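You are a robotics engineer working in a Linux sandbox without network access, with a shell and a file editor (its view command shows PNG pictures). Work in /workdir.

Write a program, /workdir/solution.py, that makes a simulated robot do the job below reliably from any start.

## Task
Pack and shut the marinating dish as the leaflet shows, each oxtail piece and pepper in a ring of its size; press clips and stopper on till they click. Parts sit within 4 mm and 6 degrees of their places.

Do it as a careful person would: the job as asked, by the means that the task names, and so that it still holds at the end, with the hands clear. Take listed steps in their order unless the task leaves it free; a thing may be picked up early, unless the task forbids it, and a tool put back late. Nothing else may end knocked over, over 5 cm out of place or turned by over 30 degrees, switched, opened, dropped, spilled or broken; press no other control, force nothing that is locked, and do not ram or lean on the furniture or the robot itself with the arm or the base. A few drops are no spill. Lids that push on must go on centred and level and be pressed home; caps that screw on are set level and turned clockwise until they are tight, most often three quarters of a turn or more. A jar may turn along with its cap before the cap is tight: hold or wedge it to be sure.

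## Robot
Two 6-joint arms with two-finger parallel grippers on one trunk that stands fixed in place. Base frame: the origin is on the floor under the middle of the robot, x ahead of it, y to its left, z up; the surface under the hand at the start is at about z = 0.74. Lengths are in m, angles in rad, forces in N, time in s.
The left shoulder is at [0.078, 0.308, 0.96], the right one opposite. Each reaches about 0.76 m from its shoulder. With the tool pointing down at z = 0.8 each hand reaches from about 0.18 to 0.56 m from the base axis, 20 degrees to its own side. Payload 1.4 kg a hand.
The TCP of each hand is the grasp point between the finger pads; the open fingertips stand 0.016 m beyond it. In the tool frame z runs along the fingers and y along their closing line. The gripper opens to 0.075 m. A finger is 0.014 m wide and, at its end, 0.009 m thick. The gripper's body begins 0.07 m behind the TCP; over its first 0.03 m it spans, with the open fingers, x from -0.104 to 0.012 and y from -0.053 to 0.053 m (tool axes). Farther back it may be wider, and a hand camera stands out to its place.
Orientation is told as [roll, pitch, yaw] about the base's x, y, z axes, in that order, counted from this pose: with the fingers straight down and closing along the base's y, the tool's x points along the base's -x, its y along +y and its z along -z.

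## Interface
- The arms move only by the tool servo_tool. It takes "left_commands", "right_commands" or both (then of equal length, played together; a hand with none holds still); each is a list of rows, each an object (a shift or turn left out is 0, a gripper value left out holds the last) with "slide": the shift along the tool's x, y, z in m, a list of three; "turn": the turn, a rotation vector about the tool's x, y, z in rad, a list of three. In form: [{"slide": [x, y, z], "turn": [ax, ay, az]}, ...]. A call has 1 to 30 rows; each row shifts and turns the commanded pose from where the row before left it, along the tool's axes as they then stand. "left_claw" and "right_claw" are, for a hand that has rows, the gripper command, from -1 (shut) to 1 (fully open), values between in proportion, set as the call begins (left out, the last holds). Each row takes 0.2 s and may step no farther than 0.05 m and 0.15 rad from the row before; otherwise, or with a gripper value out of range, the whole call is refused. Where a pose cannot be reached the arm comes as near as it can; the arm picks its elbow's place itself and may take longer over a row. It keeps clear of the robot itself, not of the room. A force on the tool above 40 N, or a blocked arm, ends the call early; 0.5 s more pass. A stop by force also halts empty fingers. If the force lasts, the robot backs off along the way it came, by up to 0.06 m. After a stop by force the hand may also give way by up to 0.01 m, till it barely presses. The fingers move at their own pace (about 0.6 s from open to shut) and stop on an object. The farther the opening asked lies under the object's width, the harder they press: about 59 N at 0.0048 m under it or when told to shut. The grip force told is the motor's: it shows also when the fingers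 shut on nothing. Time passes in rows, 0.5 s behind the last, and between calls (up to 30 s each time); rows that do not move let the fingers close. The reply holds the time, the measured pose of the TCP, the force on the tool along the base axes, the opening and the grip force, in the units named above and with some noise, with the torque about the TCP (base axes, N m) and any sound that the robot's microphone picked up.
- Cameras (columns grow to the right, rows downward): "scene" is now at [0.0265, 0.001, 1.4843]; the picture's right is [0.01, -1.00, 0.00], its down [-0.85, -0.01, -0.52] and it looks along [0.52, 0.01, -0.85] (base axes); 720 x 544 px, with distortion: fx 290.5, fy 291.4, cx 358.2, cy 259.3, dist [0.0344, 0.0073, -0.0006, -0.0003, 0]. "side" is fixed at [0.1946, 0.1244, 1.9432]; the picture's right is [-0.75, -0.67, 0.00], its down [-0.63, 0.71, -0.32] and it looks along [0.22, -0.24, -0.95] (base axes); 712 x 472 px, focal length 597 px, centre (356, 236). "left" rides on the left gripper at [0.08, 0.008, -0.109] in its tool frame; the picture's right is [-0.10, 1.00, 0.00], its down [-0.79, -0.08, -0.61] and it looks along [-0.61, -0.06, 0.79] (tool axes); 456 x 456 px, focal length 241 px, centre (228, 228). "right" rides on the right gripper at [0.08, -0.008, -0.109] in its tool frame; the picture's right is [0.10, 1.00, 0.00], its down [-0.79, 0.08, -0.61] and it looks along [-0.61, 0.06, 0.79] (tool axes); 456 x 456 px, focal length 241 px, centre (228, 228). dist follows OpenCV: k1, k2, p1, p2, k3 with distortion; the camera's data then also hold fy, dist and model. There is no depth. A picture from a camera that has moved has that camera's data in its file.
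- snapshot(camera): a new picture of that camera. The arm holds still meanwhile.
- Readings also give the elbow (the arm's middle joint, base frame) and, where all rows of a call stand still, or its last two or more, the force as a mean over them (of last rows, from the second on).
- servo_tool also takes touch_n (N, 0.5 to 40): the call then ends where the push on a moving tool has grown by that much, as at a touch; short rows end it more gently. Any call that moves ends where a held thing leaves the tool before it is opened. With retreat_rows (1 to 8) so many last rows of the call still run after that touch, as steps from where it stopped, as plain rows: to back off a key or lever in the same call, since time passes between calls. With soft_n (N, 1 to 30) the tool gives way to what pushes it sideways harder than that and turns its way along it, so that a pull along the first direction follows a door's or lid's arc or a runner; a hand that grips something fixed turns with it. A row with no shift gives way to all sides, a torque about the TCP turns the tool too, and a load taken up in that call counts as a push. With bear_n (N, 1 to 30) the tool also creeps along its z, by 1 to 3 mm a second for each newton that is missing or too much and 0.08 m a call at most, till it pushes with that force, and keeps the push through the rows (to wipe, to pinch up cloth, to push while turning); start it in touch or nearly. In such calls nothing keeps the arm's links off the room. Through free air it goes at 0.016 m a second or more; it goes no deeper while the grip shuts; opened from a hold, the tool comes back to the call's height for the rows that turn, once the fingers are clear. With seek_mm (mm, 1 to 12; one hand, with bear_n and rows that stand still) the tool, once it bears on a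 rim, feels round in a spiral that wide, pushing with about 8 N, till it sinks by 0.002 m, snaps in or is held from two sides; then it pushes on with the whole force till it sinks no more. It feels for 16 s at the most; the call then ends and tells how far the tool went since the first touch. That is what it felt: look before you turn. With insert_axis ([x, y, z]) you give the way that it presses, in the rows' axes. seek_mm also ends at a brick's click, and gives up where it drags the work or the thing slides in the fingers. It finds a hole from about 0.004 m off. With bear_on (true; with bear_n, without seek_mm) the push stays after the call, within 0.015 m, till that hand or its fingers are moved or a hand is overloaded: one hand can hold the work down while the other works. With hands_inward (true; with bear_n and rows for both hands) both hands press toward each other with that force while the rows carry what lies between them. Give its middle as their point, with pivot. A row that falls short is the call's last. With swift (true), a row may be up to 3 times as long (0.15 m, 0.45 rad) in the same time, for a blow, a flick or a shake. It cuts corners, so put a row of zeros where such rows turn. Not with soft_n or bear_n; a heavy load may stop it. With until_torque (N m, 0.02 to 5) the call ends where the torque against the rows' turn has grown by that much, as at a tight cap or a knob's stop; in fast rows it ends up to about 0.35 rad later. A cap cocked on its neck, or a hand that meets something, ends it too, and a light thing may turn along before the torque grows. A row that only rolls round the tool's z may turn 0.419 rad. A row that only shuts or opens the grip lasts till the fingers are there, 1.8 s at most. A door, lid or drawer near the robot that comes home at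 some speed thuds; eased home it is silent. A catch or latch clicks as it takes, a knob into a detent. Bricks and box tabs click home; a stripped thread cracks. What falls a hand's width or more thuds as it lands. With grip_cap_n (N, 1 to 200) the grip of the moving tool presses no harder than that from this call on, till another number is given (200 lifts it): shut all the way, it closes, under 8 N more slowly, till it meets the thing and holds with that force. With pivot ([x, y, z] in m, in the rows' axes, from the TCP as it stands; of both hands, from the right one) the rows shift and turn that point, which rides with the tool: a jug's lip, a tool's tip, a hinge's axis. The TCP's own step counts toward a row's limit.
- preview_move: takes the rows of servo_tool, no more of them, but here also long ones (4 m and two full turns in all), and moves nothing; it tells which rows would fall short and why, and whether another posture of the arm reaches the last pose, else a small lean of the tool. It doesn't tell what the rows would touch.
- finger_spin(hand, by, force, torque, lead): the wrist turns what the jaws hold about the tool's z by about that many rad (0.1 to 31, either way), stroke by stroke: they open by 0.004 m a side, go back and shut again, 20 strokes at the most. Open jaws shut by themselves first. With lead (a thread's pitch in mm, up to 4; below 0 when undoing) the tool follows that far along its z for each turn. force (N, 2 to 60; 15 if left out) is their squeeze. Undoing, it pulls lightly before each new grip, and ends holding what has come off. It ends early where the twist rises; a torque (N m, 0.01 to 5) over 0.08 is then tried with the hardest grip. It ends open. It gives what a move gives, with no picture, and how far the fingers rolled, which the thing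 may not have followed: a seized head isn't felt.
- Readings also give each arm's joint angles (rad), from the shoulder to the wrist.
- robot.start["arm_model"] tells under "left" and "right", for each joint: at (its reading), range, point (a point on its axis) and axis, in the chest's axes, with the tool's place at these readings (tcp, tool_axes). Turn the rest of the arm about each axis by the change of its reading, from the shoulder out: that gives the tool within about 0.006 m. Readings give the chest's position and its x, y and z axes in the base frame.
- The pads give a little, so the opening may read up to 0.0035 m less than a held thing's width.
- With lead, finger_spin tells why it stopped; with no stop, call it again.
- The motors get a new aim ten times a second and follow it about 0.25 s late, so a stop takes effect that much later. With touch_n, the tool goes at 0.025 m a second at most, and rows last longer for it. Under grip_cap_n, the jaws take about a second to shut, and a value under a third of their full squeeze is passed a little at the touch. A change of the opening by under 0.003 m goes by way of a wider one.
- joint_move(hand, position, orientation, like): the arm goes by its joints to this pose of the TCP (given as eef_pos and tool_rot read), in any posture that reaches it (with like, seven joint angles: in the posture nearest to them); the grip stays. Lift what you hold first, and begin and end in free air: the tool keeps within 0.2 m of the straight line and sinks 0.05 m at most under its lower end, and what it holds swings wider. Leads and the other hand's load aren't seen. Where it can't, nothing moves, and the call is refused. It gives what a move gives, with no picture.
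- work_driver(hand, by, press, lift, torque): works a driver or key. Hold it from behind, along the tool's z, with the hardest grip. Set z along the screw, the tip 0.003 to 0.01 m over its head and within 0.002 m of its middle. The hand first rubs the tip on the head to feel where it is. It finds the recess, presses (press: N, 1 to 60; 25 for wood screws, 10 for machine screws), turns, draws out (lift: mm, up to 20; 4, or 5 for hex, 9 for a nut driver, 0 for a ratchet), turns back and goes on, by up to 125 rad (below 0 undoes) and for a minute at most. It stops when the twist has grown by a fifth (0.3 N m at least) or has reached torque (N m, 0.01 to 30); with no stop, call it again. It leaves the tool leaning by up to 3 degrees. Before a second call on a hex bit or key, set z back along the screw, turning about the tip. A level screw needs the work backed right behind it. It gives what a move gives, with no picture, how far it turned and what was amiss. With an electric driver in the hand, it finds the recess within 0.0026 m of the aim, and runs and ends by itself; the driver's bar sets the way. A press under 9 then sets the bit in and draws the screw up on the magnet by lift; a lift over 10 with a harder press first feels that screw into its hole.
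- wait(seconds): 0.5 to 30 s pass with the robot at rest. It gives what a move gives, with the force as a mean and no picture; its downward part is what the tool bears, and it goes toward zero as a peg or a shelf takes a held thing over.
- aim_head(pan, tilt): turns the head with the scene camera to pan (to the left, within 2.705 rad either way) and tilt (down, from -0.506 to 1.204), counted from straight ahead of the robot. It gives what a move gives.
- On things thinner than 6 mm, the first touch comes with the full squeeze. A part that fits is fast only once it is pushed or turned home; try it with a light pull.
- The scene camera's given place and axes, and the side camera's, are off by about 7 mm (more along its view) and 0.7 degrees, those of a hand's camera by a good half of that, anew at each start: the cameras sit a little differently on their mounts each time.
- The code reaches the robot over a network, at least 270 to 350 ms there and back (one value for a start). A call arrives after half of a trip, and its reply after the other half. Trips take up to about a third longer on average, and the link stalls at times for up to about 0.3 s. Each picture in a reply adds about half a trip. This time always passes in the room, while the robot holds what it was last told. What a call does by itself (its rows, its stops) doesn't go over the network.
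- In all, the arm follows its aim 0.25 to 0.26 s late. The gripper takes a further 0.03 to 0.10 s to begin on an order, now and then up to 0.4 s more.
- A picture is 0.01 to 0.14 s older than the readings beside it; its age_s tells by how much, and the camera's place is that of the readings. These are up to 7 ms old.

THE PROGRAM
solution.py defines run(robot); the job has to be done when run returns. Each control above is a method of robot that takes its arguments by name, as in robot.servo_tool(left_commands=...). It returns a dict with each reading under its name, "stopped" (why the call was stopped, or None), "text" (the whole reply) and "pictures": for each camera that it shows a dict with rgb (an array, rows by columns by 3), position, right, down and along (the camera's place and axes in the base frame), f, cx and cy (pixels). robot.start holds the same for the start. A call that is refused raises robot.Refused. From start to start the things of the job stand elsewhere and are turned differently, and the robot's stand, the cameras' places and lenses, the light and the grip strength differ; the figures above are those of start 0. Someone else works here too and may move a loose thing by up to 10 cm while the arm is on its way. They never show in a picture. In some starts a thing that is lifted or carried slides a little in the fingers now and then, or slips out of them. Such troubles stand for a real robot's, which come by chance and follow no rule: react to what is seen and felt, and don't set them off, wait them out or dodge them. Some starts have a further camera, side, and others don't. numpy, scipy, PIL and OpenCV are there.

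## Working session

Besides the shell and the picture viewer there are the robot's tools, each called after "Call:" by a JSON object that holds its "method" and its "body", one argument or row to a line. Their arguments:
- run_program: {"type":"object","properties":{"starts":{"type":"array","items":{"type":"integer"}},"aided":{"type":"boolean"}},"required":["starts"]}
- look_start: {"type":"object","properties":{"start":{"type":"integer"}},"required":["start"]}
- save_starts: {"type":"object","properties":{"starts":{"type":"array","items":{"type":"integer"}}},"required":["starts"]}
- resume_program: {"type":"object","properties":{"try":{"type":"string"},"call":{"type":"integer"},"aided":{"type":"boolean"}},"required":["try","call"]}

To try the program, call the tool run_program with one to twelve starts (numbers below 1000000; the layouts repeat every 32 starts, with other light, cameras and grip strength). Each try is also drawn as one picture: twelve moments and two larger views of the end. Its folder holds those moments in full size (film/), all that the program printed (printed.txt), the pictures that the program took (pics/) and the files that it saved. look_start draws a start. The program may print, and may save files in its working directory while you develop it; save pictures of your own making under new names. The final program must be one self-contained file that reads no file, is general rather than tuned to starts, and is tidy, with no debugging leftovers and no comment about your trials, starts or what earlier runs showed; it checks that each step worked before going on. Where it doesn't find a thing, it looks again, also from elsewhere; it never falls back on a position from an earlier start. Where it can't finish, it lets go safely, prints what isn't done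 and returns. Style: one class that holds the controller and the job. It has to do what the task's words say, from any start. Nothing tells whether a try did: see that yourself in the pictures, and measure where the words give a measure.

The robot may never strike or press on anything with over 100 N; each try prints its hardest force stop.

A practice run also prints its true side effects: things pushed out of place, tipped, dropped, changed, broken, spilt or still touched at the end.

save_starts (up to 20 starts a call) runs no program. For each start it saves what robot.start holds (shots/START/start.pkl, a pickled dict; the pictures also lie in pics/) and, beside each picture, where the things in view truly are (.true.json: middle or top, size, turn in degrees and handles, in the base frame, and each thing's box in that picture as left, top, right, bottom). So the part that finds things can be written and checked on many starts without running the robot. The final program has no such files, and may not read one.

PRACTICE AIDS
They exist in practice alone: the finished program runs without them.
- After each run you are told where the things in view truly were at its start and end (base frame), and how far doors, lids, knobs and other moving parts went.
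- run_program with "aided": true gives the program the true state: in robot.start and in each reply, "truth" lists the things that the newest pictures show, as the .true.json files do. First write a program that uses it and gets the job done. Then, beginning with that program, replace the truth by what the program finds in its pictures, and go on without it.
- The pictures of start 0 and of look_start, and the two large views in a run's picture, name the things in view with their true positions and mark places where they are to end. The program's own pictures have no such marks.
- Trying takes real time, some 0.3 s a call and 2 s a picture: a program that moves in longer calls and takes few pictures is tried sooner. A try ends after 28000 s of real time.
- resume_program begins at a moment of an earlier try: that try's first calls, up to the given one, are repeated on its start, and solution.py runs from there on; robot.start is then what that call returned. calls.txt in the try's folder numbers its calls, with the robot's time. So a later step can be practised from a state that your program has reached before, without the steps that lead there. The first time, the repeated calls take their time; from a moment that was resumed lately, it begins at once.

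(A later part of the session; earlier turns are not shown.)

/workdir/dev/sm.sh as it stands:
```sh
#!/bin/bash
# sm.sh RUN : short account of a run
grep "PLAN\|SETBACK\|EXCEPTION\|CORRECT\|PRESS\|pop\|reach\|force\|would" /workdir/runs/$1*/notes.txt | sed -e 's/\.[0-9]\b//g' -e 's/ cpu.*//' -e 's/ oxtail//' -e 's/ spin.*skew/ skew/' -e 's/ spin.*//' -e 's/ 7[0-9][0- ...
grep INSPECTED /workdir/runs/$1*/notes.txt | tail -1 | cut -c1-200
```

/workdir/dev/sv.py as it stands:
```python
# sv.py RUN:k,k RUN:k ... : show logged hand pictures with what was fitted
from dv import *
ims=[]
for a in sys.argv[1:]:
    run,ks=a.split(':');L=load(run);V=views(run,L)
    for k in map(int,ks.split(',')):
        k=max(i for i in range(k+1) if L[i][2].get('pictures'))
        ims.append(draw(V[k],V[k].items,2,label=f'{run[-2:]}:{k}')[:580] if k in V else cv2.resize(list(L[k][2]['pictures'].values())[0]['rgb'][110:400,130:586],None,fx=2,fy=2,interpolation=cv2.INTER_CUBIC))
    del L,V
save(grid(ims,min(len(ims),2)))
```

Call:
{"method": "run_program", "body": {
  "starts": [68,69,73,75,77,78],
  "aided": true
}}

```text
start 68: the program ran to its end; ended at 1201 s after 462 calls; force stops 0; side effects: none; picture: runs/035_start68/film.png
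truly, at the start (base frame, m): marinating dish middle [0.405, -0.24, 0.77], turned -89.0 degrees; marinating rack middle [0.552, 0.066, 0.761], turned -93.0 degrees; large curried oxtail piece middle [0.404, 0.125, 0.761], turned -70.0 degrees; large curried oxtail piece middle [0.404, 0.05, 0.761], turned -3.0 degrees; large curried oxtail piece middle [0.336, -0.025, 0.761], turned 64.0 degrees; large curried oxtail piece middle [0.336, 0.125, 0.761], turned 131.0 degrees; small curried oxtail piece middle [0.414, 0.209, 0.757], turned -132.0 degrees; small curried oxtail piece middle [0.404, -0.026, 0.761], turned -3.0 degrees; scotch bonnet pepper middle [0.53, -0.106, 0.756], turned 160.0 degrees; scotch bonnet pepper middle [0.577, -0.173, 0.756], turned -15.0 degrees; marinating lid middle [0.502, -0.596, 0.757], turned -96.0 degrees; lid clip middle [0.533, -0.302, 0.751], turned -70.0 degrees; lid clip middle [0.365, -0.455, 0.751], turned 154.0 degrees; lid clip middle [0.545, -0.24, 0.751], turned -73.0 degrees; lid clip middle [0.586, -0.367, 0.751], turned 102.0 degrees; vent stopper middle [0.533, -0.379, 0.752], turned 63.0 degrees
truly, at the end (base frame, m): marinating dish middle [0.407, -0.239, 0.77], turned -90.0 degrees; marinating rack middle [0.407, -0.239, 0.767], turned -90.0 degrees; large curried oxtail piece middle [0.368, -0.315, 0.77], turned -38.0 degrees; large curried oxtail piece middle [0.444, -0.314, 0.77], turned 21.0 degrees; large curried oxtail piece middle [0.368, -0.164, 0.77], turned -116.0 degrees; large curried oxtail piece middle [0.448, -0.162, 0.77], turned 13.0 degrees; small curried oxtail piece middle [0.451, -0.239, 0.77], turned 105.0 degrees; small curried oxtail piece middle [0.364, -0.241, 0.77], turned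 46.0 degrees; scotch bonnet pepper middle [0.406, -0.203, 0.769], turned -24.0 degrees; scotch bonnet pepper middle [0.408, -0.273, 0.769], turned -44.0 degrees; marinating lid middle [0.502, -0.596, 0.757], turned -96.0 degrees; lid clip middle [0.533, -0.302, 0.751], turned -70.0 degrees; lid clip middle [0.365, -0.455, 0.751], turned 154.0 degrees; lid clip middle [0.545, -0.24, 0.751], turned -73.0 degrees; lid clip middle [0.586, -0.367, 0.751], turned 102.0 degrees; vent stopper middle [0.533, -0.379, 0.752], turned 63.0 degrees
Setback: the hand does not get down to the large oxtail
Setback: no hand can bring the large oxtail to its place
Setback: no hand can bring the large oxtail to its place
Setback: no hand can bring the large oxtail to its place
Setback: no hand can bring the large oxtail to its place
Not done: 1 x large oxtail, 1 x lid, 4 x clip, 1 x stopper

start 69: the program ran to its end; ended at 1495 s after 586 calls; force stops 0; side effects: none; picture: runs/035_start69/film.png
truly, at the start (base frame, m): marinating dish middle [0.355, -0.1, 0.77], turned -90.0 degrees; marinating rack middle [0.503, 0.197, 0.761], turned -93.0 degrees; large curried oxtail piece middle [0.353, 0.275, 0.761], turned -70.0 degrees; large curried oxtail piece middle [0.276, 0.175, 0.761], turned -38.0 degrees; large curried oxtail piece middle [0.383, 0.366, 0.757], turned 171.0 degrees; large curried oxtail piece middle [0.286, 0.275, 0.761], turned 131.0 degrees; small curried oxtail piece middle [0.494, -0.081, 0.757], turned 49.0 degrees; small curried oxtail piece middle [0.354, 0.124, 0.761], turned -3.0 degrees; scotch bonnet pepper middle [0.505, 0.041, 0.756], turned -99.0 degrees; scotch bonnet pepper middle [0.228, -0.044, 0.756], turned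 -82.0 degrees; marinating lid middle [0.384, -0.439, 0.757], turned 35.0 degrees; lid clip middle [0.229, -0.192, 0.751], turned 42.0 degrees; lid clip middle [0.492, -0.239, 0.751], turned 48.0 degrees; lid clip middle [0.507, -0.163, 0.751], turned -37.0 degrees; lid clip middle [0.486, -0.006, 0.751], turned 92.0 degrees; vent stopper middle [0.567, -0.074, 0.752], turned -46.0 degrees
truly, at the end (base frame, m): marinating dish middle [0.355, -0.1, 0.77], turned -90.0 degrees; marinating rack middle [0.355, -0.101, 0.767], turned -90.0 degrees; large curried oxtail piece middle [0.318, -0.176, 0.77], turned 120.0 degrees; large curried oxtail piece middle [0.394, -0.178, 0.77], turned 145.0 degrees; large curried oxtail piece middle [0.393, -0.024, 0.77], turned -55.0 degrees; large curried oxtail piece middle [0.318, -0.025, 0.77], turned -124.0 degrees; small curried oxtail piece middle [0.4, -0.099, 0.77], turned 75.0 degrees; small curried oxtail piece middle [0.311, -0.101, 0.77], turned 29.0 degrees; scotch bonnet pepper middle [0.354, -0.064, 0.769], turned -130.0 degrees; scotch bonnet pepper middle [0.355, -0.135, 0.769], turned -61.0 degrees; marinating lid middle [0.355, -0.1, 0.81], turned 90.0 degrees; lid clip middle [0.317, 0.039, 0.799], turned 90.0 degrees; lid clip middle [0.393, 0.039, 0.799], turned 90.0 degrees; lid clip middle [0.393, -0.239, 0.799], turned -89.0 degrees; lid clip middle [0.317, -0.239, 0.799], turned 91.0 degrees; vent stopper middle [0.355, -0.1, 0.828], turned -173.0 degrees
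Setback: the right hand met something on its way down
Setback: the fingers have not got the clip
Setback: the right hand met something on its way down
The dish is packed and shut.

start 73: the program ran to its end; ended at 1281 s after 507 calls; force stops 0; side effects: none; picture: runs/035_start73/film.png
truly, at the start (base frame, m): marinating dish middle [0.375, -0.069, 0.77], turned -94.0 degrees; marinating rack middle [0.556, 0.326, 0.761], turned -75.0 degrees; large curried oxtail piece middle [0.337, 0.309, 0.761], turned -100.0 degrees; large curried oxtail piece middle [0.381, 0.237, 0.761], turned -3.0 degrees; large curried oxtail piece middle [0.314, 0.162, 0.761], turned 64.0 degrees; large curried oxtail piece middle [0.375, 0.432, 0.757], turned -126.0 degrees; small curried oxtail piece middle [0.269, 0.44, 0.757], turned -162.0 degrees; small curried oxtail piece middle [0.381, 0.162, 0.761], turned -3.0 degrees; scotch bonnet pepper middle [0.596, -0.048, 0.756], turned -72.0 degrees; scotch bonnet pepper middle [0.573, 0.135, 0.756], turned -151.0 degrees; marinating lid middle [0.453, -0.333, 0.757], turned 1.0 degrees; lid clip middle [0.507, -0.059, 0.751], turned 47.0 degrees; lid clip middle [0.494, 0.139, 0.751], turned 21.0 degrees; lid clip middle [0.517, -0.184, 0.751], turned -171.0 degrees; lid clip middle [0.563, -0.132, 0.751], turned -131.0 degrees; vent stopper middle [0.587, -0.189, 0.752], turned -149.0 degrees
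truly, at the end (base frame, m): marinating dish middle [0.375, -0.069, 0.77], turned -94.0 degrees; marinating rack middle [0.374, -0.069, 0.767], turned 86.0 degrees; large curried oxtail piece middle [0.416, 0.005, 0.77], turned 154.0 degrees; large curried oxtail piece middle [0.34, 0.011, 0.77], turned 74.0 degrees; large curried oxtail piece middle [0.407, -0.148, 0.77], turned -121.0 degrees; large curried oxtail piece middle [0.332, -0.142, 0.77], turned -11.0 degrees; small curried oxtail piece middle [0.331, -0.065, 0.77], turned 78.0 degrees; small curried oxtail piece middle [0.418, -0.073, 0.77], turned 42.0 degrees; scotch bonnet pepper middle [0.373, -0.104, 0.769], turned -145.0 degrees; scotch bonnet pepper middle [0.377, -0.033, 0.769], turned -124.0 degrees; marinating lid middle [0.374, -0.069, 0.81], turned -94.0 degrees; lid clip middle [0.404, -0.21, 0.799], turned -93.0 degrees; lid clip middle [0.422, 0.068, 0.799], turned -94.0 degrees; lid clip middle [0.328, -0.205, 0.799], turned 86.0 degrees; lid clip middle [0.346, 0.073, 0.799], turned -94.0 degrees; vent stopper middle [0.374, -0.069, 0.828], turned 75.0 degrees
The dish is packed and shut.

start 75: the program ran to its end; ended at 1613 s after 618 calls; force stops 0; side effects: none; picture: runs/035_start75/film.png
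truly, at the start (base frame, m): marinating dish middle [0.355, -0.1, 0.77], turned -90.0 degrees; marinating rack middle [0.526, 0.239, 0.761], turned -92.0 degrees; large curried oxtail piece middle [0.361, 0.276, 0.761], turned -69.0 degrees; large curried oxtail piece middle [0.373, 0.405, 0.757], turned 177.0 degrees; large curried oxtail piece middle [0.287, 0.14, 0.761], turned 105.0 degrees; large curried oxtail piece middle [0.289, 0.23, 0.761], turned -1.0 degrees; small curried oxtail piece middle [0.218, 0.013, 0.757], turned 164.0 degrees; small curried oxtail piece middle [0.364, 0.126, 0.761], turned -2.0 degrees; scotch bonnet pepper middle [0.539, 0.034, 0.756], turned -65.0 degrees; scotch bonnet pepper middle [0.507, -0.069, 0.756], turned 67.0 degrees; marinating lid middle [0.396, -0.476, 0.757], turned -98.0 degrees; lid clip middle [0.514, -0.215, 0.751], turned -179.0 degrees; lid clip middle [0.487, -0.158, 0.751], turned -92.0 degrees; lid clip middle [0.566, -0.197, 0.751], turned 146.0 degrees; lid clip middle [0.41, -0.28, 0.751], turned 98.0 degrees; vent stopper middle [0.544, -0.148, 0.752], turned 170.0 degrees
truly, at the end (base frame, m): marinating dish middle [0.355, -0.1, 0.77], turned -90.0 degrees; marinating rack middle [0.354, -0.101, 0.767], turned -90.0 degrees; large curried oxtail piece middle [0.394, -0.177, 0.77], turned -143.0 degrees; large curried oxtail piece middle [0.393, -0.023, 0.77], turned -57.0 degrees; large curried oxtail piece middle [0.317, -0.178, 0.77], turned -40.0 degrees; large curried oxtail piece middle [0.316, -0.025, 0.77], turned -99.0 degrees; small curried oxtail piece middle [0.4, -0.098, 0.77], turned 81.0 degrees; small curried oxtail piece middle [0.311, -0.101, 0.77], turned 32.0 degrees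; scotch bonnet pepper middle [0.354, -0.067, 0.769], turned 8.0 degrees; scotch bonnet pepper middle [0.354, -0.135, 0.769], turned -118.0 degrees; marinating lid middle [0.354, -0.099, 0.81], turned 90.0 degrees; lid clip middle [0.317, 0.039, 0.799], turned -90.0 degrees; lid clip middle [0.317, -0.239, 0.799], turned 90.0 degrees; lid clip middle [0.393, 0.039, 0.799], turned 90.0 degrees; lid clip middle [0.393, -0.239, 0.799], turned 90.0 degrees; vent stopper middle [0.354, -0.099, 0.828], turned 19.0 degrees
Setback: the rack does not go in
The dish is packed and shut.

start 77: the program ran to its end; ended at 1395 s after 560 calls; force stops 0; side effects: none; picture: runs/035_start77/film.png
truly, at the start (base frame, m): marinating dish middle [0.354, -0.221, 0.77], turned -91.0 degrees; marinating rack middle [0.507, 0.127, 0.761], turned -91.0 degrees; large curried oxtail piece middle [0.298, 0.285, 0.757], turned -85.0 degrees; large curried oxtail piece middle [0.354, 0.082, 0.761], turned -1.0 degrees; large curried oxtail piece middle [0.289, 0.005, 0.761], turned 66.0 degrees; large curried oxtail piece middle [0.339, 0.158, 0.761], turned -85.0 degrees; small curried oxtail piece middle [0.423, 0.29, 0.757], turned 159.0 degrees; small curried oxtail piece middle [0.357, 0.006, 0.761], turned -1.0 degrees; scotch bonnet pepper middle [0.491, -0.236, 0.756], turned -56.0 degrees; scotch bonnet pepper middle [0.504, -0.064, 0.756], turned -133.0 degrees; marinating lid middle [0.339, -0.573, 0.757], turned 9.0 degrees; lid clip middle [0.563, -0.201, 0.751], turned -9.0 degrees; lid clip middle [0.439, -0.423, 0.751], turned 16.0 degrees; lid clip middle [0.237, -0.121, 0.751], turned -15.0 degrees; lid clip middle [0.529, -0.385, 0.751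], turned 148.0 degrees; vent stopper middle [0.557, -0.105, 0.752], turned 165.0 degrees
truly, at the end (base frame, m): marinating dish middle [0.356, -0.222, 0.77], turned -91.0 degrees; marinating rack middle [0.355, -0.221, 0.767], turned 88.0 degrees; large curried oxtail piece middle [0.393, -0.147, 0.77], turned -149.0 degrees; large curried oxtail piece middle [0.391, -0.298, 0.77], turned 9.0 degrees; large curried oxtail piece middle [0.313, -0.296, 0.77], turned 136.0 degrees; large curried oxtail piece middle [0.318, -0.145, 0.77], turned 52.0 degrees; small curried oxtail piece middle [0.312, -0.219, 0.77], turned 88.0 degrees; small curried oxtail piece middle [0.4, -0.221, 0.77], turned 32.0 degrees; scotch bonnet pepper middle [0.356, -0.185, 0.769], turned -59.0 degrees; scotch bonnet pepper middle [0.354, -0.259, 0.769], turned 37.0 degrees; marinating lid middle [0.355, -0.222, 0.81], turned -91.0 degrees; lid clip middle [0.39, -0.361, 0.799], turned -92.0 degrees; lid clip middle [0.397, -0.084, 0.799], turned 89.0 degrees; lid clip middle [0.321, -0.082, 0.799], turned 89.0 degrees; lid clip middle [0.314, -0.36, 0.799], turned 89.0 degrees; vent stopper middle [0.355, -0.222, 0.828], turned -25.0 degrees
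The dish is packed and shut.

start 78: the program ran to its end; ended at 1209 s after 503 calls; force stops 0; side effects: none; picture: runs/035_start78/film.png
truly, at the start (base frame, m): marinating dish middle [0.339, -0.223, 0.77], turned -84.0 degrees; marinating rack middle [0.579, 0.173, 0.761], turned 76.0 degrees; large curried oxtail piece middle [0.33, 0.273, 0.757], turned -169.0 degrees; large curried oxtail piece middle [0.374, 0.08, 0.761], turned -12.0 degrees; large curried oxtail piece middle [0.296, 0.017, 0.761], turned 55.0 degrees; large curried oxtail piece middle [0.32, 0.166, 0.761], turned 122.0 degrees; small curried oxtail piece middle [0.304, 0.093, 0.761], turned -79.0 degrees; small curried oxtail piece middle [0.362, 0.006, 0.761], turned -12.0 degrees; scotch bonnet pepper middle [0.486, -0.038, 0.756], turned 37.0 degrees; scotch bonnet pepper middle [0.553, -0.148, 0.756], turned -168.0 degrees; marinating lid middle [0.377, -0.556, 0.757], turned 154.0 degrees; lid clip middle [0.501, -0.244, 0.751], turned -113.0 degrees; lid clip middle [0.547, -0.297, 0.751], turned -81.0 degrees; lid clip middle [0.526, -0.198, 0.751], turned 90.0 degrees; lid clip middle [0.484, -0.315, 0.751], turned -54.0 degrees; vent stopper middle [0.538, -0.353, 0.752], turned -117.0 degrees
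truly, at the end (base frame, m): marinating dish middle [0.34, -0.223, 0.77], turned -84.0 degrees; marinating rack middle [0.34, -0.222, 0.767], turned 96.0 degrees; large curried oxtail piece middle [0.293, -0.151, 0.77], turned 91.0 degrees; large curried oxtail piece middle [0.385, -0.294, 0.77], turned -165.0 degrees; large curried oxtail piece middle [0.371, -0.142, 0.77], turned 39.0 degrees; large curried oxtail piece middle [0.308, -0.302, 0.77], turned -147.0 degrees; small curried oxtail piece middle [0.384, -0.218, 0.77], turned -72.0 degrees; small curried oxtail piece middle [0.296, -0.226, 0.77], turned 40.0 degrees; scotch bonnet pepper middle [0.343, -0.257, 0.769], turned -13.0 degrees; scotch bonnet pepper middle [0.336, -0.187, 0.769], turned 171.0 degrees; marinating lid middle [0.34, -0.223, 0.81], turned 96.0 degrees; lid clip middle [0.391, -0.357, 0.799], turned 96.0 degrees; lid clip middle [0.288, -0.088, 0.799], turned -84.0 degrees; lid clip middle [0.316, -0.365, 0.799], turned 96.0 degrees; lid clip middle [0.364, -0.081, 0.799], turned 96.0 degrees; vent stopper middle [0.34, -0.223, 0.828], turned 71.0 degrees
The dish is packed and shut.
```

```bash
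cd /workdir; dev/sm.sh 035_start68 | tail -24; grep -n "SETBACK" runs/035_start68/notes.txt | head -2; N=$(grep -n "SETBACK" runs/035_start68/notes.txt | head -1 | cut -d: -f1); sed -n "$((N-50)),$((N+3))p" runs/035_start68/notes.txt | cut -c1-190
```

```text
20 rack [558 62] left REST [413 -216 800] cost 5 w24 face 270 tilt 36
44 rack [413 -216 800] right seat [414 -246] cost 0 w10 face 0 tilt 0
63 rack [413 -216 800] right seat [414 -246] cost 0 w10 face 0 tilt 0
99 pepper [538 -110] right seat [413 -209] cost 3 w31 face 105 tilt 0
125 pepper [586 -178] right seat [414 -281] cost 3 w31 face 315 tilt -8
151 small [412 -30] right seat [369 -245] cost 4 w43 face 210 tilt 16
183 small [417 203] left REST [500 -36] cost 4 w43 face 270 tilt -8
205 small [500 -36] right seat [457 -244] cost 3 w43 face 165 tilt 8
235 large [411 45] right seat [452 -322] cost 5 w55 face 255 tilt 0
262 large [343 -30] right seat [374 -169] cost 3 w48 face 345 tilt -8
296 large [410 121] left REST [372 44] cost 3 w48 face 15 tilt 8
315 large [372 44] right seat [373 -322] cost 2 w48 face 345 tilt -8
346 large [343 121] left REST [372 12] cost 5 w48 face 180 tilt 8
367 large [372 12] right seat [449 -168] cost 4 w48 face 15 tilt 0
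394  CORRECT large TRUE[-2 0 0 9] tilt 0 EST[-3 1 0]
408  CORRECT large TRUE[-1 3 0 12] tilt 0 EST[-1 3 0]
430  CORRECT large TRUE[0 -3 0 13] tilt 0 EST[0 -3 0]
443 SETBACK the hand does not get down to the large
456 SETBACK no hand can bring the large to its place
458 SETBACK no hand can bring the large to its place
460 SETBACK no hand can bring the large to its place
462 SETBACK no hand can bring the large to its place
454 1180s  INSPECTED True est [1.6 -1.4 0.5] rack[-0.0 0.0 0.0] la1.0/1.0 la1.4/1.4 la1.4/1.4 la3.2/3.2 sm0.0/0.0 sm2.2/2.2 sc1.0/1.0 sc2.2/2.2
396:443 1150s SETBACK the hand does not get down to the large oxtail
417:456 1188s SETBACK no hand can bring the large oxtail to its place
381 1006s   lower [52.0 17.0] at [-1.5 2.1 17.6] F[0.3 -0.2 -0.1] M[-0.3 0.2] lag[0.5 -3.9 -3.8]
382 1006s    hold sup 0.75 c0.72 seen 0.73 h0 gap 45.4 moved [0.3 -0.1 0.2 0.0 -0.0 -0.7] err[7.1 -4.1 -0.5 -6.8]
382 1006s    locate rack  sup 0.74 c0.56 seen 0.28 h0 moved [-0.3 0.1 -1.1 0.0 -0.0 0.1] err[6.4 -5.3 -1.1 -0.1]
382 1006s   aim: tool off [-3.0 0.8 -18.6 -0.0 -0.0 0.0] world [-1.3 2.8 18.6] TRUE[1.5 1.7 18.0 4.2] tilt 1 EST[2.8 1.2 17.5]
384 1013s    home 2 at [-0.1 -0.5 0.6] F[-0.1 1.0 -0.3] M[-0.4 -0.1] lag[1.9 -4.0 0.6]
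389 1028s    home 2 at [-0.1 0.4 -0.5] F[-0.7 0.5 -1.0] M[0.1 -0.2] lag[2.2 -5.8 0.0]
389 1028s   touch 7 h 2.6 at [-0.1 0.4 3.1] F[-0.7 0.5 -1.0] M[0.1 -0.2] lag[2.2 -5.8 0.0]
390 1028s    hold sup 0.74 c0.72 seen 0.71 h0 gap 43.5 moved [-0.8 0.2 -1.2 0.0 0.0 4.7] err[6.8 -3.4 -1.2 -7.2]
390 1028s    locate rack  sup 0.72 c0.52 seen 0.25 h0 moved [0.4 0.3 -0.6 0.1 -0.0 0.2] err[6.1 -4.9 -0.6 0.0]
390 1028s   aim: tool off [1.3 0.3 -1.8 0.0 -0.0 0.0] world [0.1 -1.3 1.8] TRUE[-2.5 0.8 2.0 9.2] tilt 2 EST[-1.3 -0.0 1.1]
394 1036s    locate rack  sup 0.89 c0.59 seen 0.38 h0 moved [0.2 -1.2 -0.6 0.1 0.2 -0.1] err[7.3 -4.6 -0.6 -0.1]
394 1036s    locate large oxtail  sup 0.79 c0.82 seen 0.99 h0 moved [-2.9 2.0 0.2 0.0 0.0 3.7] err[6.4 -5.1 -0.8 -3.5]
394 1036s   sits large oxtail False [-2.9 2.0 0.2 0.0 0.0 3.7]
394 1036s  CORRECT large oxtail TRUE[-2.5 0.8 0.0 9.2] tilt 0 EST[-3.0 1.9 0.0]
396 1042s   lower [36.0] at [1.1 -0.1 38.7] F[-0.3 -0.7 1.1] M[-0.4 0.0] lag[-0.7 -5.3 -5.9]
398 1047s   lower [13.0 0.0] at [-1.4 2.1 2.0] F[-0.2 -0.2 3.1] M[0.7 -0.9] lag[0.3 -5.3 -7.9]
400 1052s    home 1 at [-0.9 -0.9 -3.6] F[2.1 1.2 0.7] M[0.1 0.1] lag[-0.0 -5.4 -3.8]
404 1064s    home 2 at [-0.0 -0.6 -0.7] F[1.2 0.8 1.4] M[0.1 -0.1] lag[1.0 -3.9 -2.4]
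404 1064s   touch 5 h 0.0 at [-0.0 -0.6 0.4] F[1.2 0.8 1.4] M[0.1 -0.1] lag[1.0 -3.9 -2.4]
408 1071s    locate rack  sup 0.93 c0.60 seen 0.38 h0 moved [-0.2 -0.4 -0.7 0.1 0.2 -0.2] err[6.8 -4.8 -0.7 -0.2]
408 1071s    locate large oxtail  sup 0.78 c0.79 seen 0.99 h0 moved [-0.8 3.6 0.3 -0.0 -0.0 0.6] err[7.4 -4.6 -0.8 -5.9]
408 1071s   sits large oxtail False [-0.8 3.6 0.3 -0.0 -0.0 0.6]
408 1071s  CORRECT large oxtail TRUE[-1.5 3.8 0.0 12.2] tilt 0 EST[-1.2 3.5 0.0]
410 1078s   lower [36.0] at [-0.4 -0.3 38.1] F[-0.6 0.7 1.1] M[-0.1 0.4] lag[0.1 -5.1 -5.2]
412 1082s   lower [13.0 0.0] at [-0.1 0.1 14.7] F[-3.7 -1.4 8.4] M[3.9 -2.5] lag[-0.2 -5.3 -21.6]
413 1084s   lower [23.7] at [-1.3 -0.5 17.2] F[0.6 0.3 -0.9] M[-0.3 0.1] lag[1.2 -4.6 1.5]
413 1084s   SIDESTEP [0.0 -1.8 0.0]
415 1088s   lower [18.7 0.0] at [2.5 1.4 14.8] F[-1.3 -1.1 4.7] M[1.7 -1.4] lag[-0.0 -5.4 -12.5]
416 1090s   lower [23.8] at [-0.4 -0.4 17.2] F[1.4 0.6 -1.0] M[0.0 0.1] lag[0.3 -4.9 1.6]
416 1090s   SIDESTEP [-0.9 -1.6 0.0]
418 1093s   lower [18.8 0.0] at [-0.0 2.3 7.0] F[0.0 -0.1 0.6] M[0.3 0.0] lag[0.9 -3.5 -5.2]
419 1095s   lower [0.0] at [-0.7 2.4 0.4] F[-0.8 -0.6 1.6] M[0.5 -1.5] lag[0.9 -4.3 -5.5]
423 1106s    home 3 at [-0.4 0.4 -1.4] F[-0.4 -0.3 -1.9] M[-0.1 0.4] lag[3.6 -4.1 1.3]
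426 1115s    home 1 at [0.5 0.4 -0.5] F[-0.2 1.4 -0.6] M[-0.2 0.1] lag[2.9 -4.2 0.9]
426 1115s   touch 6 h 0.5 at [0.5 0.4 1.0] F[-0.2 1.4 -0.6] M[-0.2 0.1] lag[2.9 -4.2 0.9]
430 1122s    locate rack  sup 0.93 c0.68 seen 0.38 h0 moved [0.2 -0.3 -0.5 0.1 0.3 -0.0] err[7.1 -4.6 -0.5 -0.3]
430 1122s    locate large oxtail  sup 0.80 c0.80 seen 0.99 h0 moved [-0.0 -3.2 0.4 0.0 0.0 7.8] err[7.4 -4.8 -0.5 0.9]
430 1122s   sits large oxtail False [-0.0 -3.2 0.4 0.0 0.0 7.8]
430 1122s  CORRECT large oxtail TRUE[0.5 -3.2 0.0 13.2] tilt 0 EST[0.4 -3.2 0.0]
432 1129s   lower [36.0] at [-1.0 -0.2 40.0] F[-1.0 0.5 0.4] M[-0.1 -0.1] lag[0.5 -5.6 -5.4]
434 1133s   lower [13.0 0.0] at [-1.3 2.9 14.0] F[-2.7 -0.1 8.9] M[3.9 -2.3] lag[0.8 -6.4 -20.7]
435 1136s   lower [23.0] at [-1.1 -0.2 16.3] F[0.3 0.6 -0.8] M[0.5 -0.5] lag[1.4 -5.6 1.5]
435 1136s   SIDESTEP [0.0 -1.8 0.0]
437 1139s   lower [18.0 0.0] at [0.5 0.5 14.3] F[-0.3 0.5 5.3] M[2.8 -1.6] lag[2.2 -5.7 -11.8]
438 1141s   lower [23.3] at [-1.3 -0.5 16.8] F[-0.2 -0.3 -0.4] M[0.2 -0.2] lag[1.6 -5.3 1.3]
438 1141s   SIDESTEP [-0.9 -1.6 0.0]
440 1144s   lower [18.3 0.0] at [0.7 0.4 14.0] F[-0.9 0.4 5.1] M[0.8 -1.4] lag[1.4 -6.0 -12.3]
441 1146s   lower [23.0] at [-1.8 -0.8 16.5] F[-0.7 -0.2 -1.1] M[-0.3 -0.5] lag[1.8 -4.5 1.3]
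441 1146s   SIDESTEP [-1.3 -1.3 0.0]
443 1150s   lower [18.0 0.0] at [0.4 -0.1 7.1] F[0.7 0.4 0.5] M[0.1 0.2] lag[1.6 -5.5 -5.4]
443 1150s SETBACK the hand does not get down to the large oxtail
443 1150s  CONFIRM large oxtail False TRUE[0.5 -3.2 0.0 13.2] tilt 0 EST[0.4 -3.2 0.0]
448 1162s survey 17 dish[7.3 -5.0 0.0 0.8] lid[13.5 -12.2 0.0 0.9] larg[6.3 -4.9 0.0 1.9] clip[13.9 -7.5 0.0 1.1] clip[10.9 -11.1 0.0 2.9] clip[8.2 -6.3 0.0 -0.5] clip[12.8 -9.1 0.0 -10.6] s
450 1169s    locate dish  sup 0.89 c0.87 seen 0.74 h0 moved [-0.5 -1.1 -1.1 0.1 0.0 -0.2] err[8.5 -5.5 -1.1 0.5]
```

```bash
cd /workdir/dev; cat tr.py; python tr.py 035_start68 large 380 432 | cut -c1-200 | tail -30; python sv.py 035_start68:376,390,394,408,430; sed -n '/^367 /,/^381 /p' ../runs/035_start68/notes.txt | cut -c1-170 | head -30
```

```text
# tr.py RUN word : how the things with this word in their name truly moved
from dv import *
L=pickle.load(open(rundir(sys.argv[1])+'/log.pkl','rb'));lo,hi=(map(int,sys.argv[3:5]) if len(sys.argv)>3 else (0,9999));last=[]
for k,(n,a,r) in enumerate(L):
    if lo<=k<=hi and r.get('pictures') and r.get('truth'):
        for t in r['truth']:
            if sys.argv[2] in t['name']:
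                key=(*t['centre'],t['yaw'],t['tilt'])
                if not any(np.abs(np.subtract(key,o)*(1000,1000,1000,.4,.5)).max()<1.5 for o in last): print(k,t['name'][:5],key);last.append(key)
382 large (0.367, -0.316, 0.77, -38.0, 0)
382 large (0.443, -0.314, 0.77, 21.0, 0)
382 large (0.366, -0.164, 0.77, -115.0, 0)
382 large (0.441, -0.161, 0.789, 5.0, 1)
390 large (0.442, -0.165, 0.773, 10.0, 2)
394 large (0.442, -0.165, 0.77, 10.0, 0)
408 large (0.368, -0.164, 0.77, -116.0, 0)
408 large (0.44, -0.164, 0.77, 13.0, 0)
430 large (0.447, -0.162, 0.77, 14.0, 0)
367 968s  CONFIRM large oxtail False 
367 968s PLAN large oxtail [372.0 12.0 744.0] right seat [449.8 -168.1 753.0] cost 4.2 w48 face 15 tilt 0 spin 0   cpu 0.1
371 984s    locate large oxtail  sup 0.80 c0.79 seen 0.99 h0 moved [0.1 -1.7 -0.1 0.0 -0.0 -0.2] err[6.4 -4.0 -0.1 -3.5]
371 984s    locate tray  sup 1.00 c0.99 seen 0.79 h0 moved [1.2 -0.3 -0.4 0.3 -0.4 -0.6] 
372 987s   lower [36.0] at [-1.7 -0.8 33.5] F[2.0 3.2 -0.1] M[-0.3 0.4] lag[-0.0 -4.1 -4.0]
374 992s   lower [13.0 0.0] at [-0.3 -0.3 0.4] F[0.1 -0.5 0.5] M[-0.3 -0.1] lag[0.4 -5.9 -6.2]
376 994s    hold sup 0.67 c0.73 seen 0.73 h0 gap 45.4 moved [-0.9 -0.8 -0.2 0.0 -0.0 -2.4] err[6.8 -3.8 -0.1 -6.0]
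376 994s  take True gap 45.4
379 1000s    hold sup 0.73 c0.72 seen 0.74 h0 gap 45.4 moved [0.1 -0.1 0.0 -0.0 0.0 0.0] err[6.8 -4.7 -0.9 -6.2]
379 1000s    locate rack  sup 0.90 c0.60 seen 0.30 h5 moved [0.6 0.5 -0.1 -0.0 -0.1 -0.2] err[6.5 -5.0 -0.1 -0.2]
379 1000s   aim: tool off [-3.0 2.1 -68.0 -0.0 -0.0 0.0] world [-1.7 3.0 68.0] TRUE[2.5 1.7 69.0 4.2] tilt 1 EST[3.0 1.7 68.1]
381 1006s   lower [52.0 17.0] at [-1.5 2.1 17.6] F[0.3 -0.2 -0.1] M[-0.3 0.2] lag[0.5 -3.9 -3.8]
```

View /workdir/dev/img/m.png

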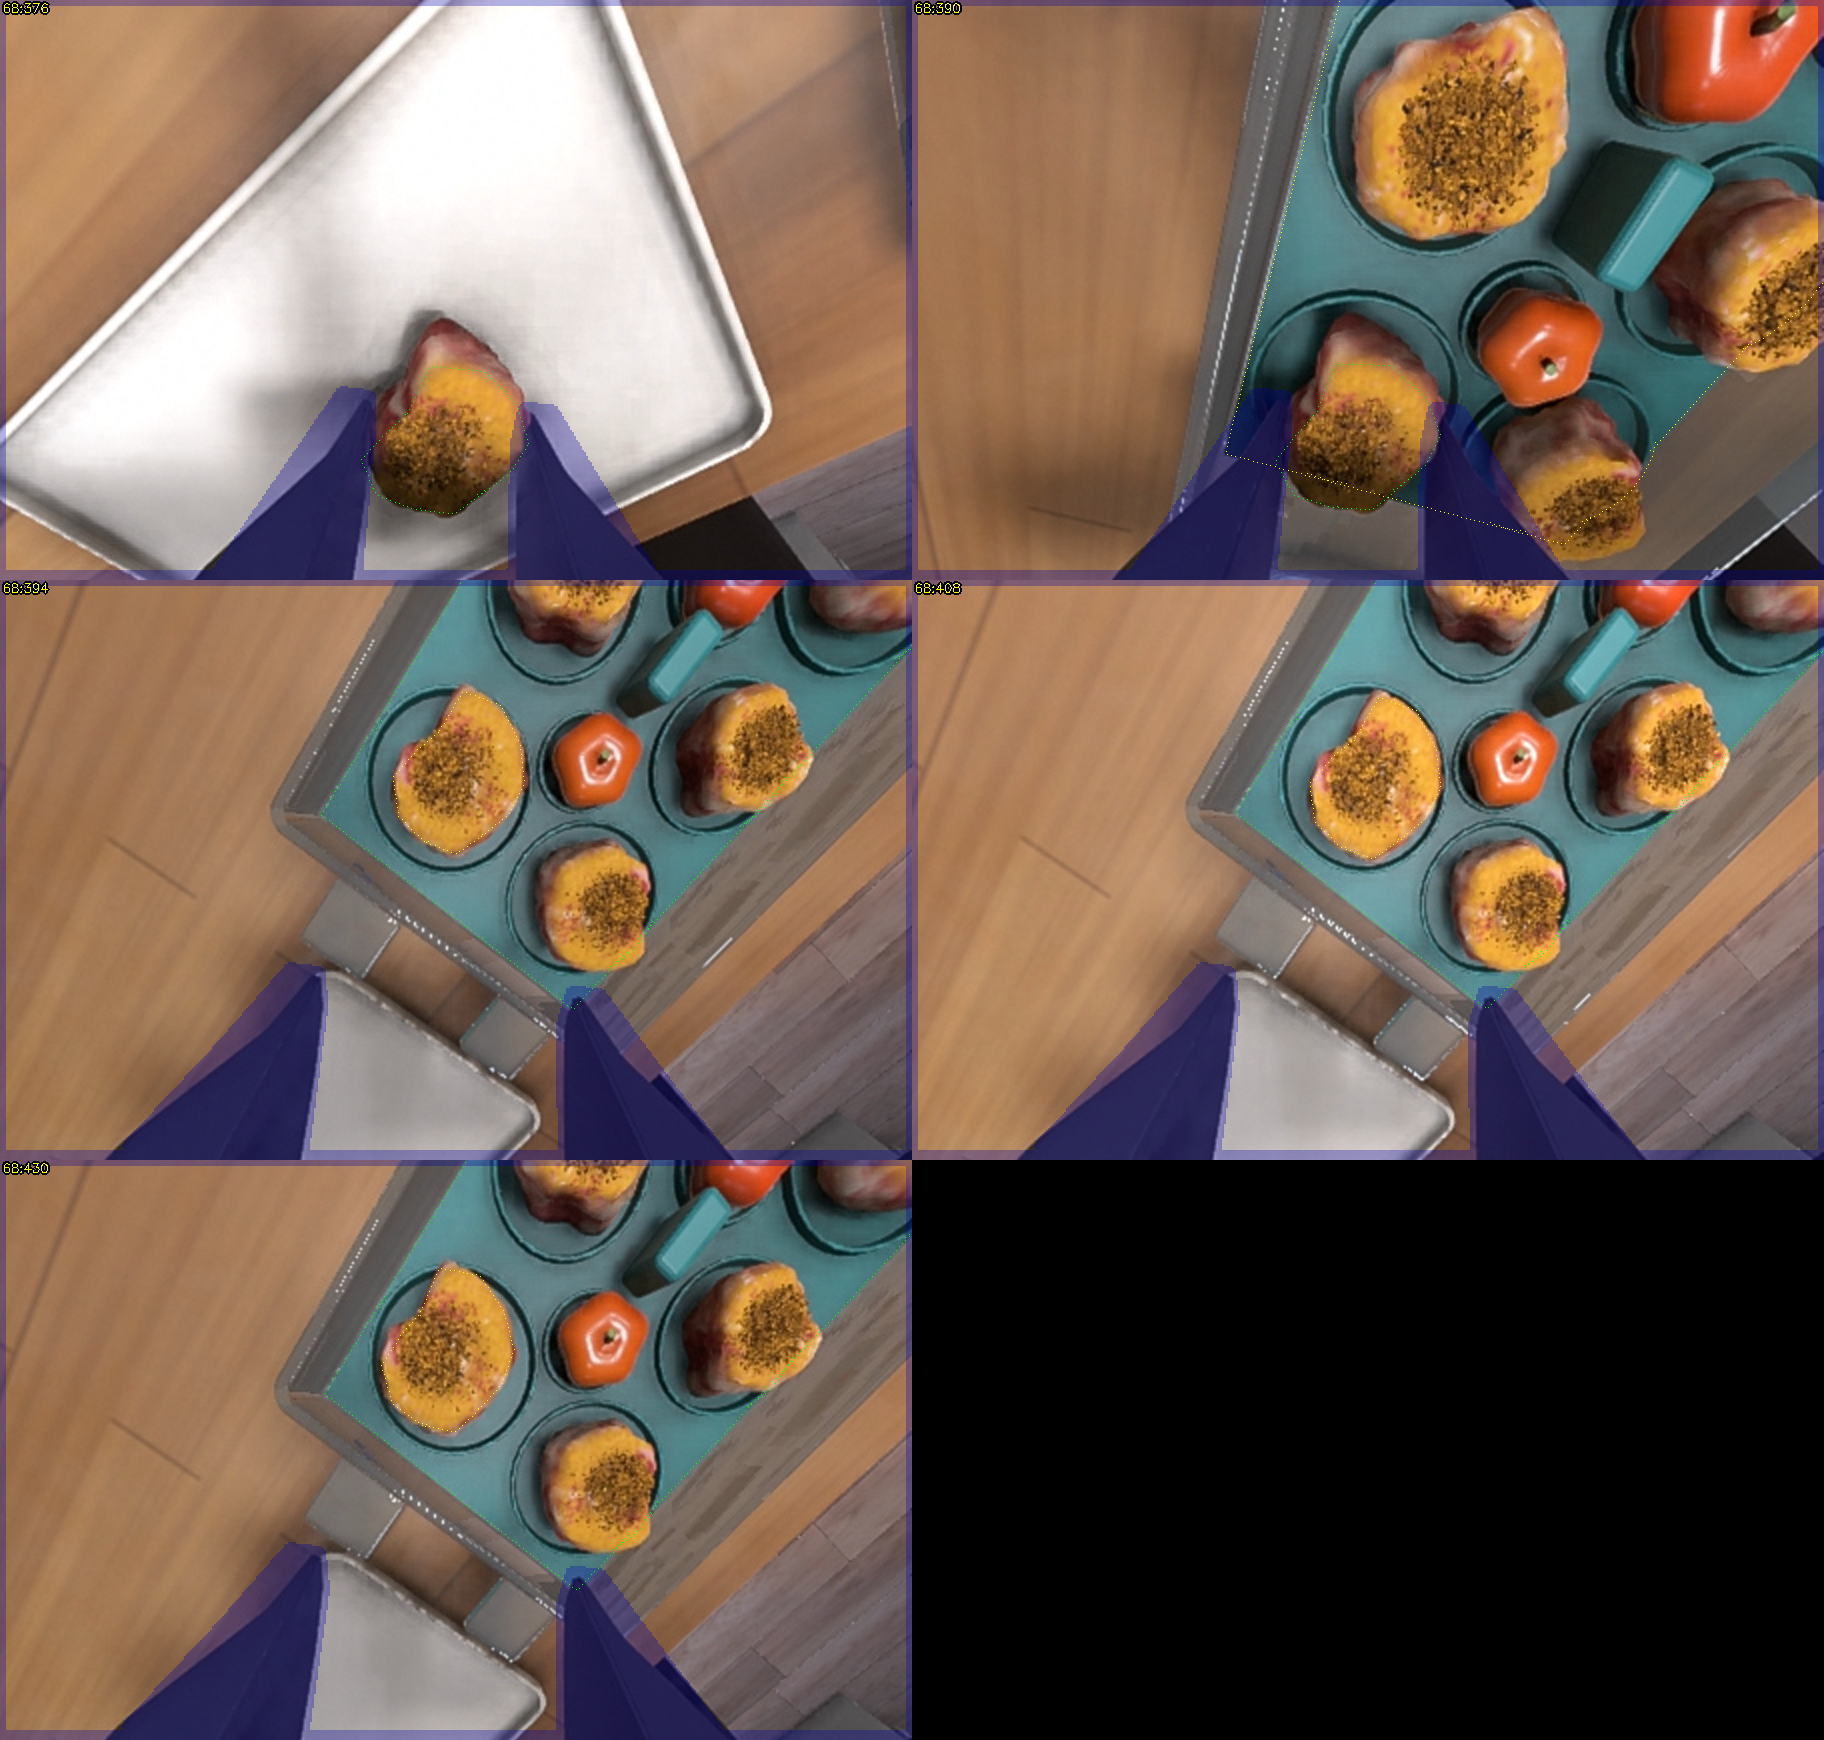

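```bash
cd /workdir; for N in $(grep -n "SETBACK" runs/035_start69/notes.txt | cut -d: -f1); do sed -n "$((N-7)),$((N+1))p" runs/035_start69/notes.txt | cut -c1-250; echo; done; dev/sm.sh 035_start69 | tail -16;  N=$(grep -n "SETBACK" runs/035_start75/notes.txt | head -1| cut -d: -f1); sed -n "1,$((N+40))p" runs/035_start75/notes.txt | grep "PLAN\|aim\|touch\|push\|SETBACK\|CONFIRM\|lower \[[0-9]*\.0\]" | cut -c1-170 | tail -50
```

```text
70 193s survey 17 dish[-11.6 -5.5 -0.0 0.1] lid[-7.3 0.9 -0.0 0.0] pepp[-7.9 -1.4 0.0 61.6] pepp[-11.8 -1.6 0.0 -63.7] larg[-8.6 -2.9 0.0 172.0] larg[-11.4 -3.2 -0.0 171.9] larg[-9.4 -3.9 -0.0 -8.0] larg[-11.8 -3.1 -0.0 171.2] smal[-9.0 0.9 0.0 16.9]
70 193s calibrated right [-0.1 0.1 0.6 -2.0 -1.0 0.9] [-18.6 -7.5 0.5 -0.4 -0.6 -0.0] [0.5 -0.8 2.2 0.1 -0.4 -0.3]
70 193s PLAN pepper [220.1 -45.4 740.0] right seat [343.4 -142.1 753.0] cost 5.7 w31 face 300 tilt -8 spin 60   cpu 0.2
73 203s    locate pepper  sup 0.80 c0.90 seen 0.98 h0 moved [3.1 6.9 0.0 -0.0 -0.0 0.0] err[-13.2 -6.8 0.0 61.6]
73 203s    locate dish  sup 0.96 c0.92 seen 0.49 h0 moved [-1.5 1.5 -0.1 0.1 0.1 0.3] err[-13.0 -7.0 -0.1 0.3]
74 207s   lower [36.0] at [1.1 1.6 37.8] F[0.5 0.6 -0.1] M[-0.4 0.4] lag[-0.3 0.0 -3.3]
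75 209s   !!   right hand out of reach, approached as far as the arm can: row 5 (row 5: the arm would meet the robot's body; short by 0.004 m and 0.0 rad)
75 209s SETBACK the right hand met something on its way down
77 212s   !!  stopped in row 2 (right hand): the arm was blocked (hand on the robot's body); the commanded pose is now the measured one

439 1137s  CONFIRM clip True TRUE[0.0 -0.5 7.0 1.0] tilt 0 EST[-0.0 -0.0 0.0]
439 1137s PLAN clip [480.0 -236.3 740.0] right seat [303.1 32.8 786.0] cost 2.3 w37 face 270 tilt 0 spin 180   cpu 1.1
441 1144s    locate clip  sup 0.91 c0.71 seen 0.99 h0 moved [-6.1 4.2 -0.1 -0.0 0.0 -1.0] err[-10.2 -4.4 -0.1 0.1]
441 1144s    locate dish  sup 0.79 c0.83 seen 0.36 h0 moved [1.2 -3.3 0.8 -0.4 -0.4 -0.2] err[-10.8 -4.8 0.8 0.0]
441 1144s    locate clip  sup 1.00 c0.75 seen 0.57 h0 moved [-0.6 0.7 -0.2 0.0 0.0 -0.3] err[-10.1 -5.0 -0.2 1.3]
442 1147s   lower [36.0] at [-0.5 -1.0 35.6] F[-0.4 -1.1 -0.4] M[-0.4 -0.3] lag[-1.0 1.9 -3.3]
444 1152s   lower [13.0 0.0] at [0.2 -1.8 -0.3] F[0.4 -0.9 0.4] M[0.2 0.3] lag[-1.4 3.9 -3.1]
445 1154s SETBACK the fingers have not got the clip
449 1164s survey 17 dish[-10.8 -4.8 -0.0 0.0] clip[-10.1 -5.0 0.0 1.3] clip[-8.0 -0.9 0.0 1.0] clip[-6.4 -2.5 0.0 6.2] stop[-9.5 -4.7 0.0 38.6]

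469 1206s  CONFIRM clip True TRUE[0.0 1.5 9.0 1.0] tilt 0 EST[0.0 0.0 0.0]
471 1211s survey 17 dish[-13.4 -5.6 -0.0 -0.1] clip[-8.0 -0.9 0.0 1.0] clip[-6.4 -2.5 0.0 6.2] stop[-9.5 -4.7 0.0 38.6]
471 1211s PLAN clip [221.0 -192.9 740.0] right REST [340.0 -404.0 740.0] cost 13.0 w16 face 0 tilt -8 spin 60 skew -40 roll -12  cpu 3.8
474 1222s    locate clip  sup 0.93 c0.68 seen 0.99 h0 moved [-1.0 6.5 -0.2 0.0 -0.0 -0.0] err[-12.1 -6.1 -0.2 1.0]
474 1222s    locate dish  sup 0.66 c0.69 seen 0.55 h0 moved [0.5 -1.2 0.6 -0.3 -0.3 0.3] err[-12.2 -5.1 0.6 0.2]
475 1226s   lower [36.0] at [1.6 1.1 39.7] F[0.9 0.3 1.2] M[-0.1 0.3] lag[-1.3 1.2 -3.2]
476 1227s   !!   right hand out of reach, approached as far as the arm can: row 4 (row 4: the arm would meet the robot's body; short by 0.005 m and 0.0 rad)
476 1227s SETBACK the right hand met something on its way down
481 1239s survey 17 dish[-12.2 -5.1 -0.0 0.2] clip[-12.1 -6.1 0.0 1.0] clip[-6.4 -2.5 0.0 6.2] stop[-9.5 -4.7 0.0 38.6]

342 large [308 140] right seat [305 -181] cost 3 w48 face 195 tilt -8
369  CORRECT large TRUE[0 2 0 7] tilt 0 EST[0 2 0]
385 lid [376 -438] right seat [343 -104] cost 0 w40 face 45 tilt 0
415 clip [475 -10] right seat [307 -245] cost 3 w37 face 90 tilt -8
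439 clip [480 -236] right seat [303 32] cost 2 w37 face 270 tilt 0
445 SETBACK the fingers have not got the clip
449 clip [496 -168] right seat [384 -244] cost 2 w37 face 270 tilt 0
471 clip [221 -192] right REST [340 -404] cost 13 w16 face 0 tilt -8 skew -40 roll -12 
476   !!   right hand out of reach, approached as far as the arm can: row 4 (row 4: the arm would meet the robot's body; short by 
476 SETBACK the right hand met something on its way down
482 clip [216 -198] right REST [340 -404] cost 11 w16 face 0 tilt 8 skew -40 roll 0 
504 clip [340 -404] right seat [304 34] cost 2 w37 face 270 tilt 0
525 clip [414 -280] right REST [372 -372] cost 3 w16 face 180 tilt 0
543 clip [372 -372] right seat [380 33] cost 2 w37 face 270 tilt 8
563 stopper [557 -78] right seat [343 -104 813] cost 5 w22 face 90 tilt -15
385 1017s  INSPECTED True est [-1.0 0.7 0.1] rack[1.0 0.0 0.0] la1.4/1.0 la1.4/2.2 la1.0/0.0 la1.0/1.4 sm2.2/1.4 sm0.0/1.0 sc1.4/1.0 sc2.0/1.0
19 55s PLAN rack [522.3 232.5 740.0] left seat [354.2 -101.4 746.0] cost 0.7 w10 face 180 tilt 8 spin 0   cpu 0.2
24 71s   lower [36.0] at [0.1 0.4 37.0] F[4.7 -0.6 -0.6] M[-0.4 0.6] lag[0.8 2.2 2.1]
30 85s   aim: tool off [-10.2 -2.2 -67.2 1.0 0.5 -0.0] world [-2.3 -0.9 68.0] TRUE[-3.0 4.0 62.0 0.0] tilt 1 EST[-0.5 3.0 68.0]
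31 87s   lower [78.0] at [-0.2 -0.2 76.8] F[0.7 -1.9 -1.3] M[-0.4 -0.2] lag[2.0 0.5 10.7]
32 89s   lower [66.0] at [-1.0 1.4 67.2] F[1.4 -2.1 0.1] M[0.4 0.4] lag[2.6 -1.2 9.5]
33 91s   lower [10.0] at [0.8 -1.5 16.8] F[1.0 -0.9 -0.4] M[0.0 -0.1] lag[1.6 -0.1 2.5]
41 116s   touch 9 h 5.2 at [-1.2 -1.4 8.4] F[3.4 -4.0 -1.0] M[0.5 0.4] lag[2.1 0.9 2.3]
42 118s   lower [38.0] at [0.1 -0.9 41.0] F[-0.6 -0.4 0.3] M[0.2 0.0] lag[1.4 1.2 -0.7]
43 120s   lower [24.0] at [-0.2 2.2 21.3] F[-0.1 -0.4 -1.5] M[0.4 -0.1] lag[1.5 -0.9 2.1]
44 122s   lower [13.0] at [0.3 1.1 12.4] F[-1.8 1.8 -1.0] M[0.0 0.1] lag[0.9 -2.2 2.7]
48 134s   touch 5 h 13.6 at [-0.2 0.7 14.0] F[0.1 1.0 -1.1] M[-0.5 0.0] lag[1.9 -1.3 6.0]
48 134s SETBACK the rack does not go in
51 144s   lower [13.0] at [-0.4 -0.6 12.4] F[0.1 -0.3 -0.5] M[0.1 0.1] lag[1.7 1.7 0.8]
63 182s   touch 13 h -0.0 at [1.6 -0.4 1.7] F[-2.0 0.6 -0.5] M[0.0 -0.7] lag[0.5 1.0 2.5]
68 194s PLAN rack [522.6 233.4 740.0] left seat [350.3 -108.5 746.0] cost 1.0 w24 face 270 tilt 8 spin 0   cpu 0.1
73 209s   lower [36.0] at [-0.8 -0.7 37.2] F[-1.1 -1.1 0.3] M[0.3 -0.4] lag[-1.1 4.9 -4.7]
79 222s   aim: tool off [-6.1 -0.1 -68.7 -0.9 1.1 0.1] world [-3.9 -0.2 68.9] TRUE[-3.0 6.0 62.0 0.0] tilt 2 EST[0.4 4.7 68.9]
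80 225s   lower [78.0] at [0.5 -2.7 80.5] F[-0.8 0.5 -1.5] M[-0.1 0.0] lag[2.0 2.2 7.0]
81 227s   lower [66.0] at [0.2 2.9 64.8] F[1.4 -1.8 -0.7] M[-0.2 0.2] lag[1.5 -0.5 8.2]
91 258s   touch 10 h -3.9 at [-0.7 -0.4 -3.1] F[3.8 -5.7 -1.1] M[0.5 0.3] lag[-0.6 0.3 3.2]
92 260s   lower [38.0] at [-0.8 -0.0 39.2] F[1.2 -0.2 -0.9] M[-0.2 -0.1] lag[0.1 0.3 2.0]
93 262s   lower [24.0] at [0.4 -0.4 26.4] F[-0.5 0.0 -1.0] M[0.1 0.1] lag[-0.4 0.6 -0.4]
94 264s   lower [13.0] at [0.6 0.8 13.7] F[-0.3 -0.5 -1.5] M[0.3 0.3] lag[-0.2 0.5 -1.1]
102 289s   touch 9 h 4.0 at [0.5 0.0 5.7] F[2.3 -1.4 -1.3] M[0.2 0.1] lag[-0.7 -0.5 3.2]
106 296s  CONFIRM rack True TRUE[-1.0 -1.0 0.0 0.0] tilt 0 EST[-0.9 0.1 0.0]
122 345s PLAN pepper [534.1 29.6 740.0] left seat [351.1 -72.5 753.0] cost 5.4 w31 face 150 tilt 16 spin 165   cpu 0.3
125 357s   lower [36.0] at [0.3 0.3 34.1] F[-1.7 1.5 0.5] M[0.0 0.0] lag[-2.2 -0.6 -3.9]
131 370s   aim: tool off [-21.9 -2.4 -67.4 -0.0 -0.0 -0.0] world [3.5 0.1 70.9] TRUE[-1.6 3.7 73.0 -68.1] tilt 1 EST[-1.1 3.4 72.6]
```

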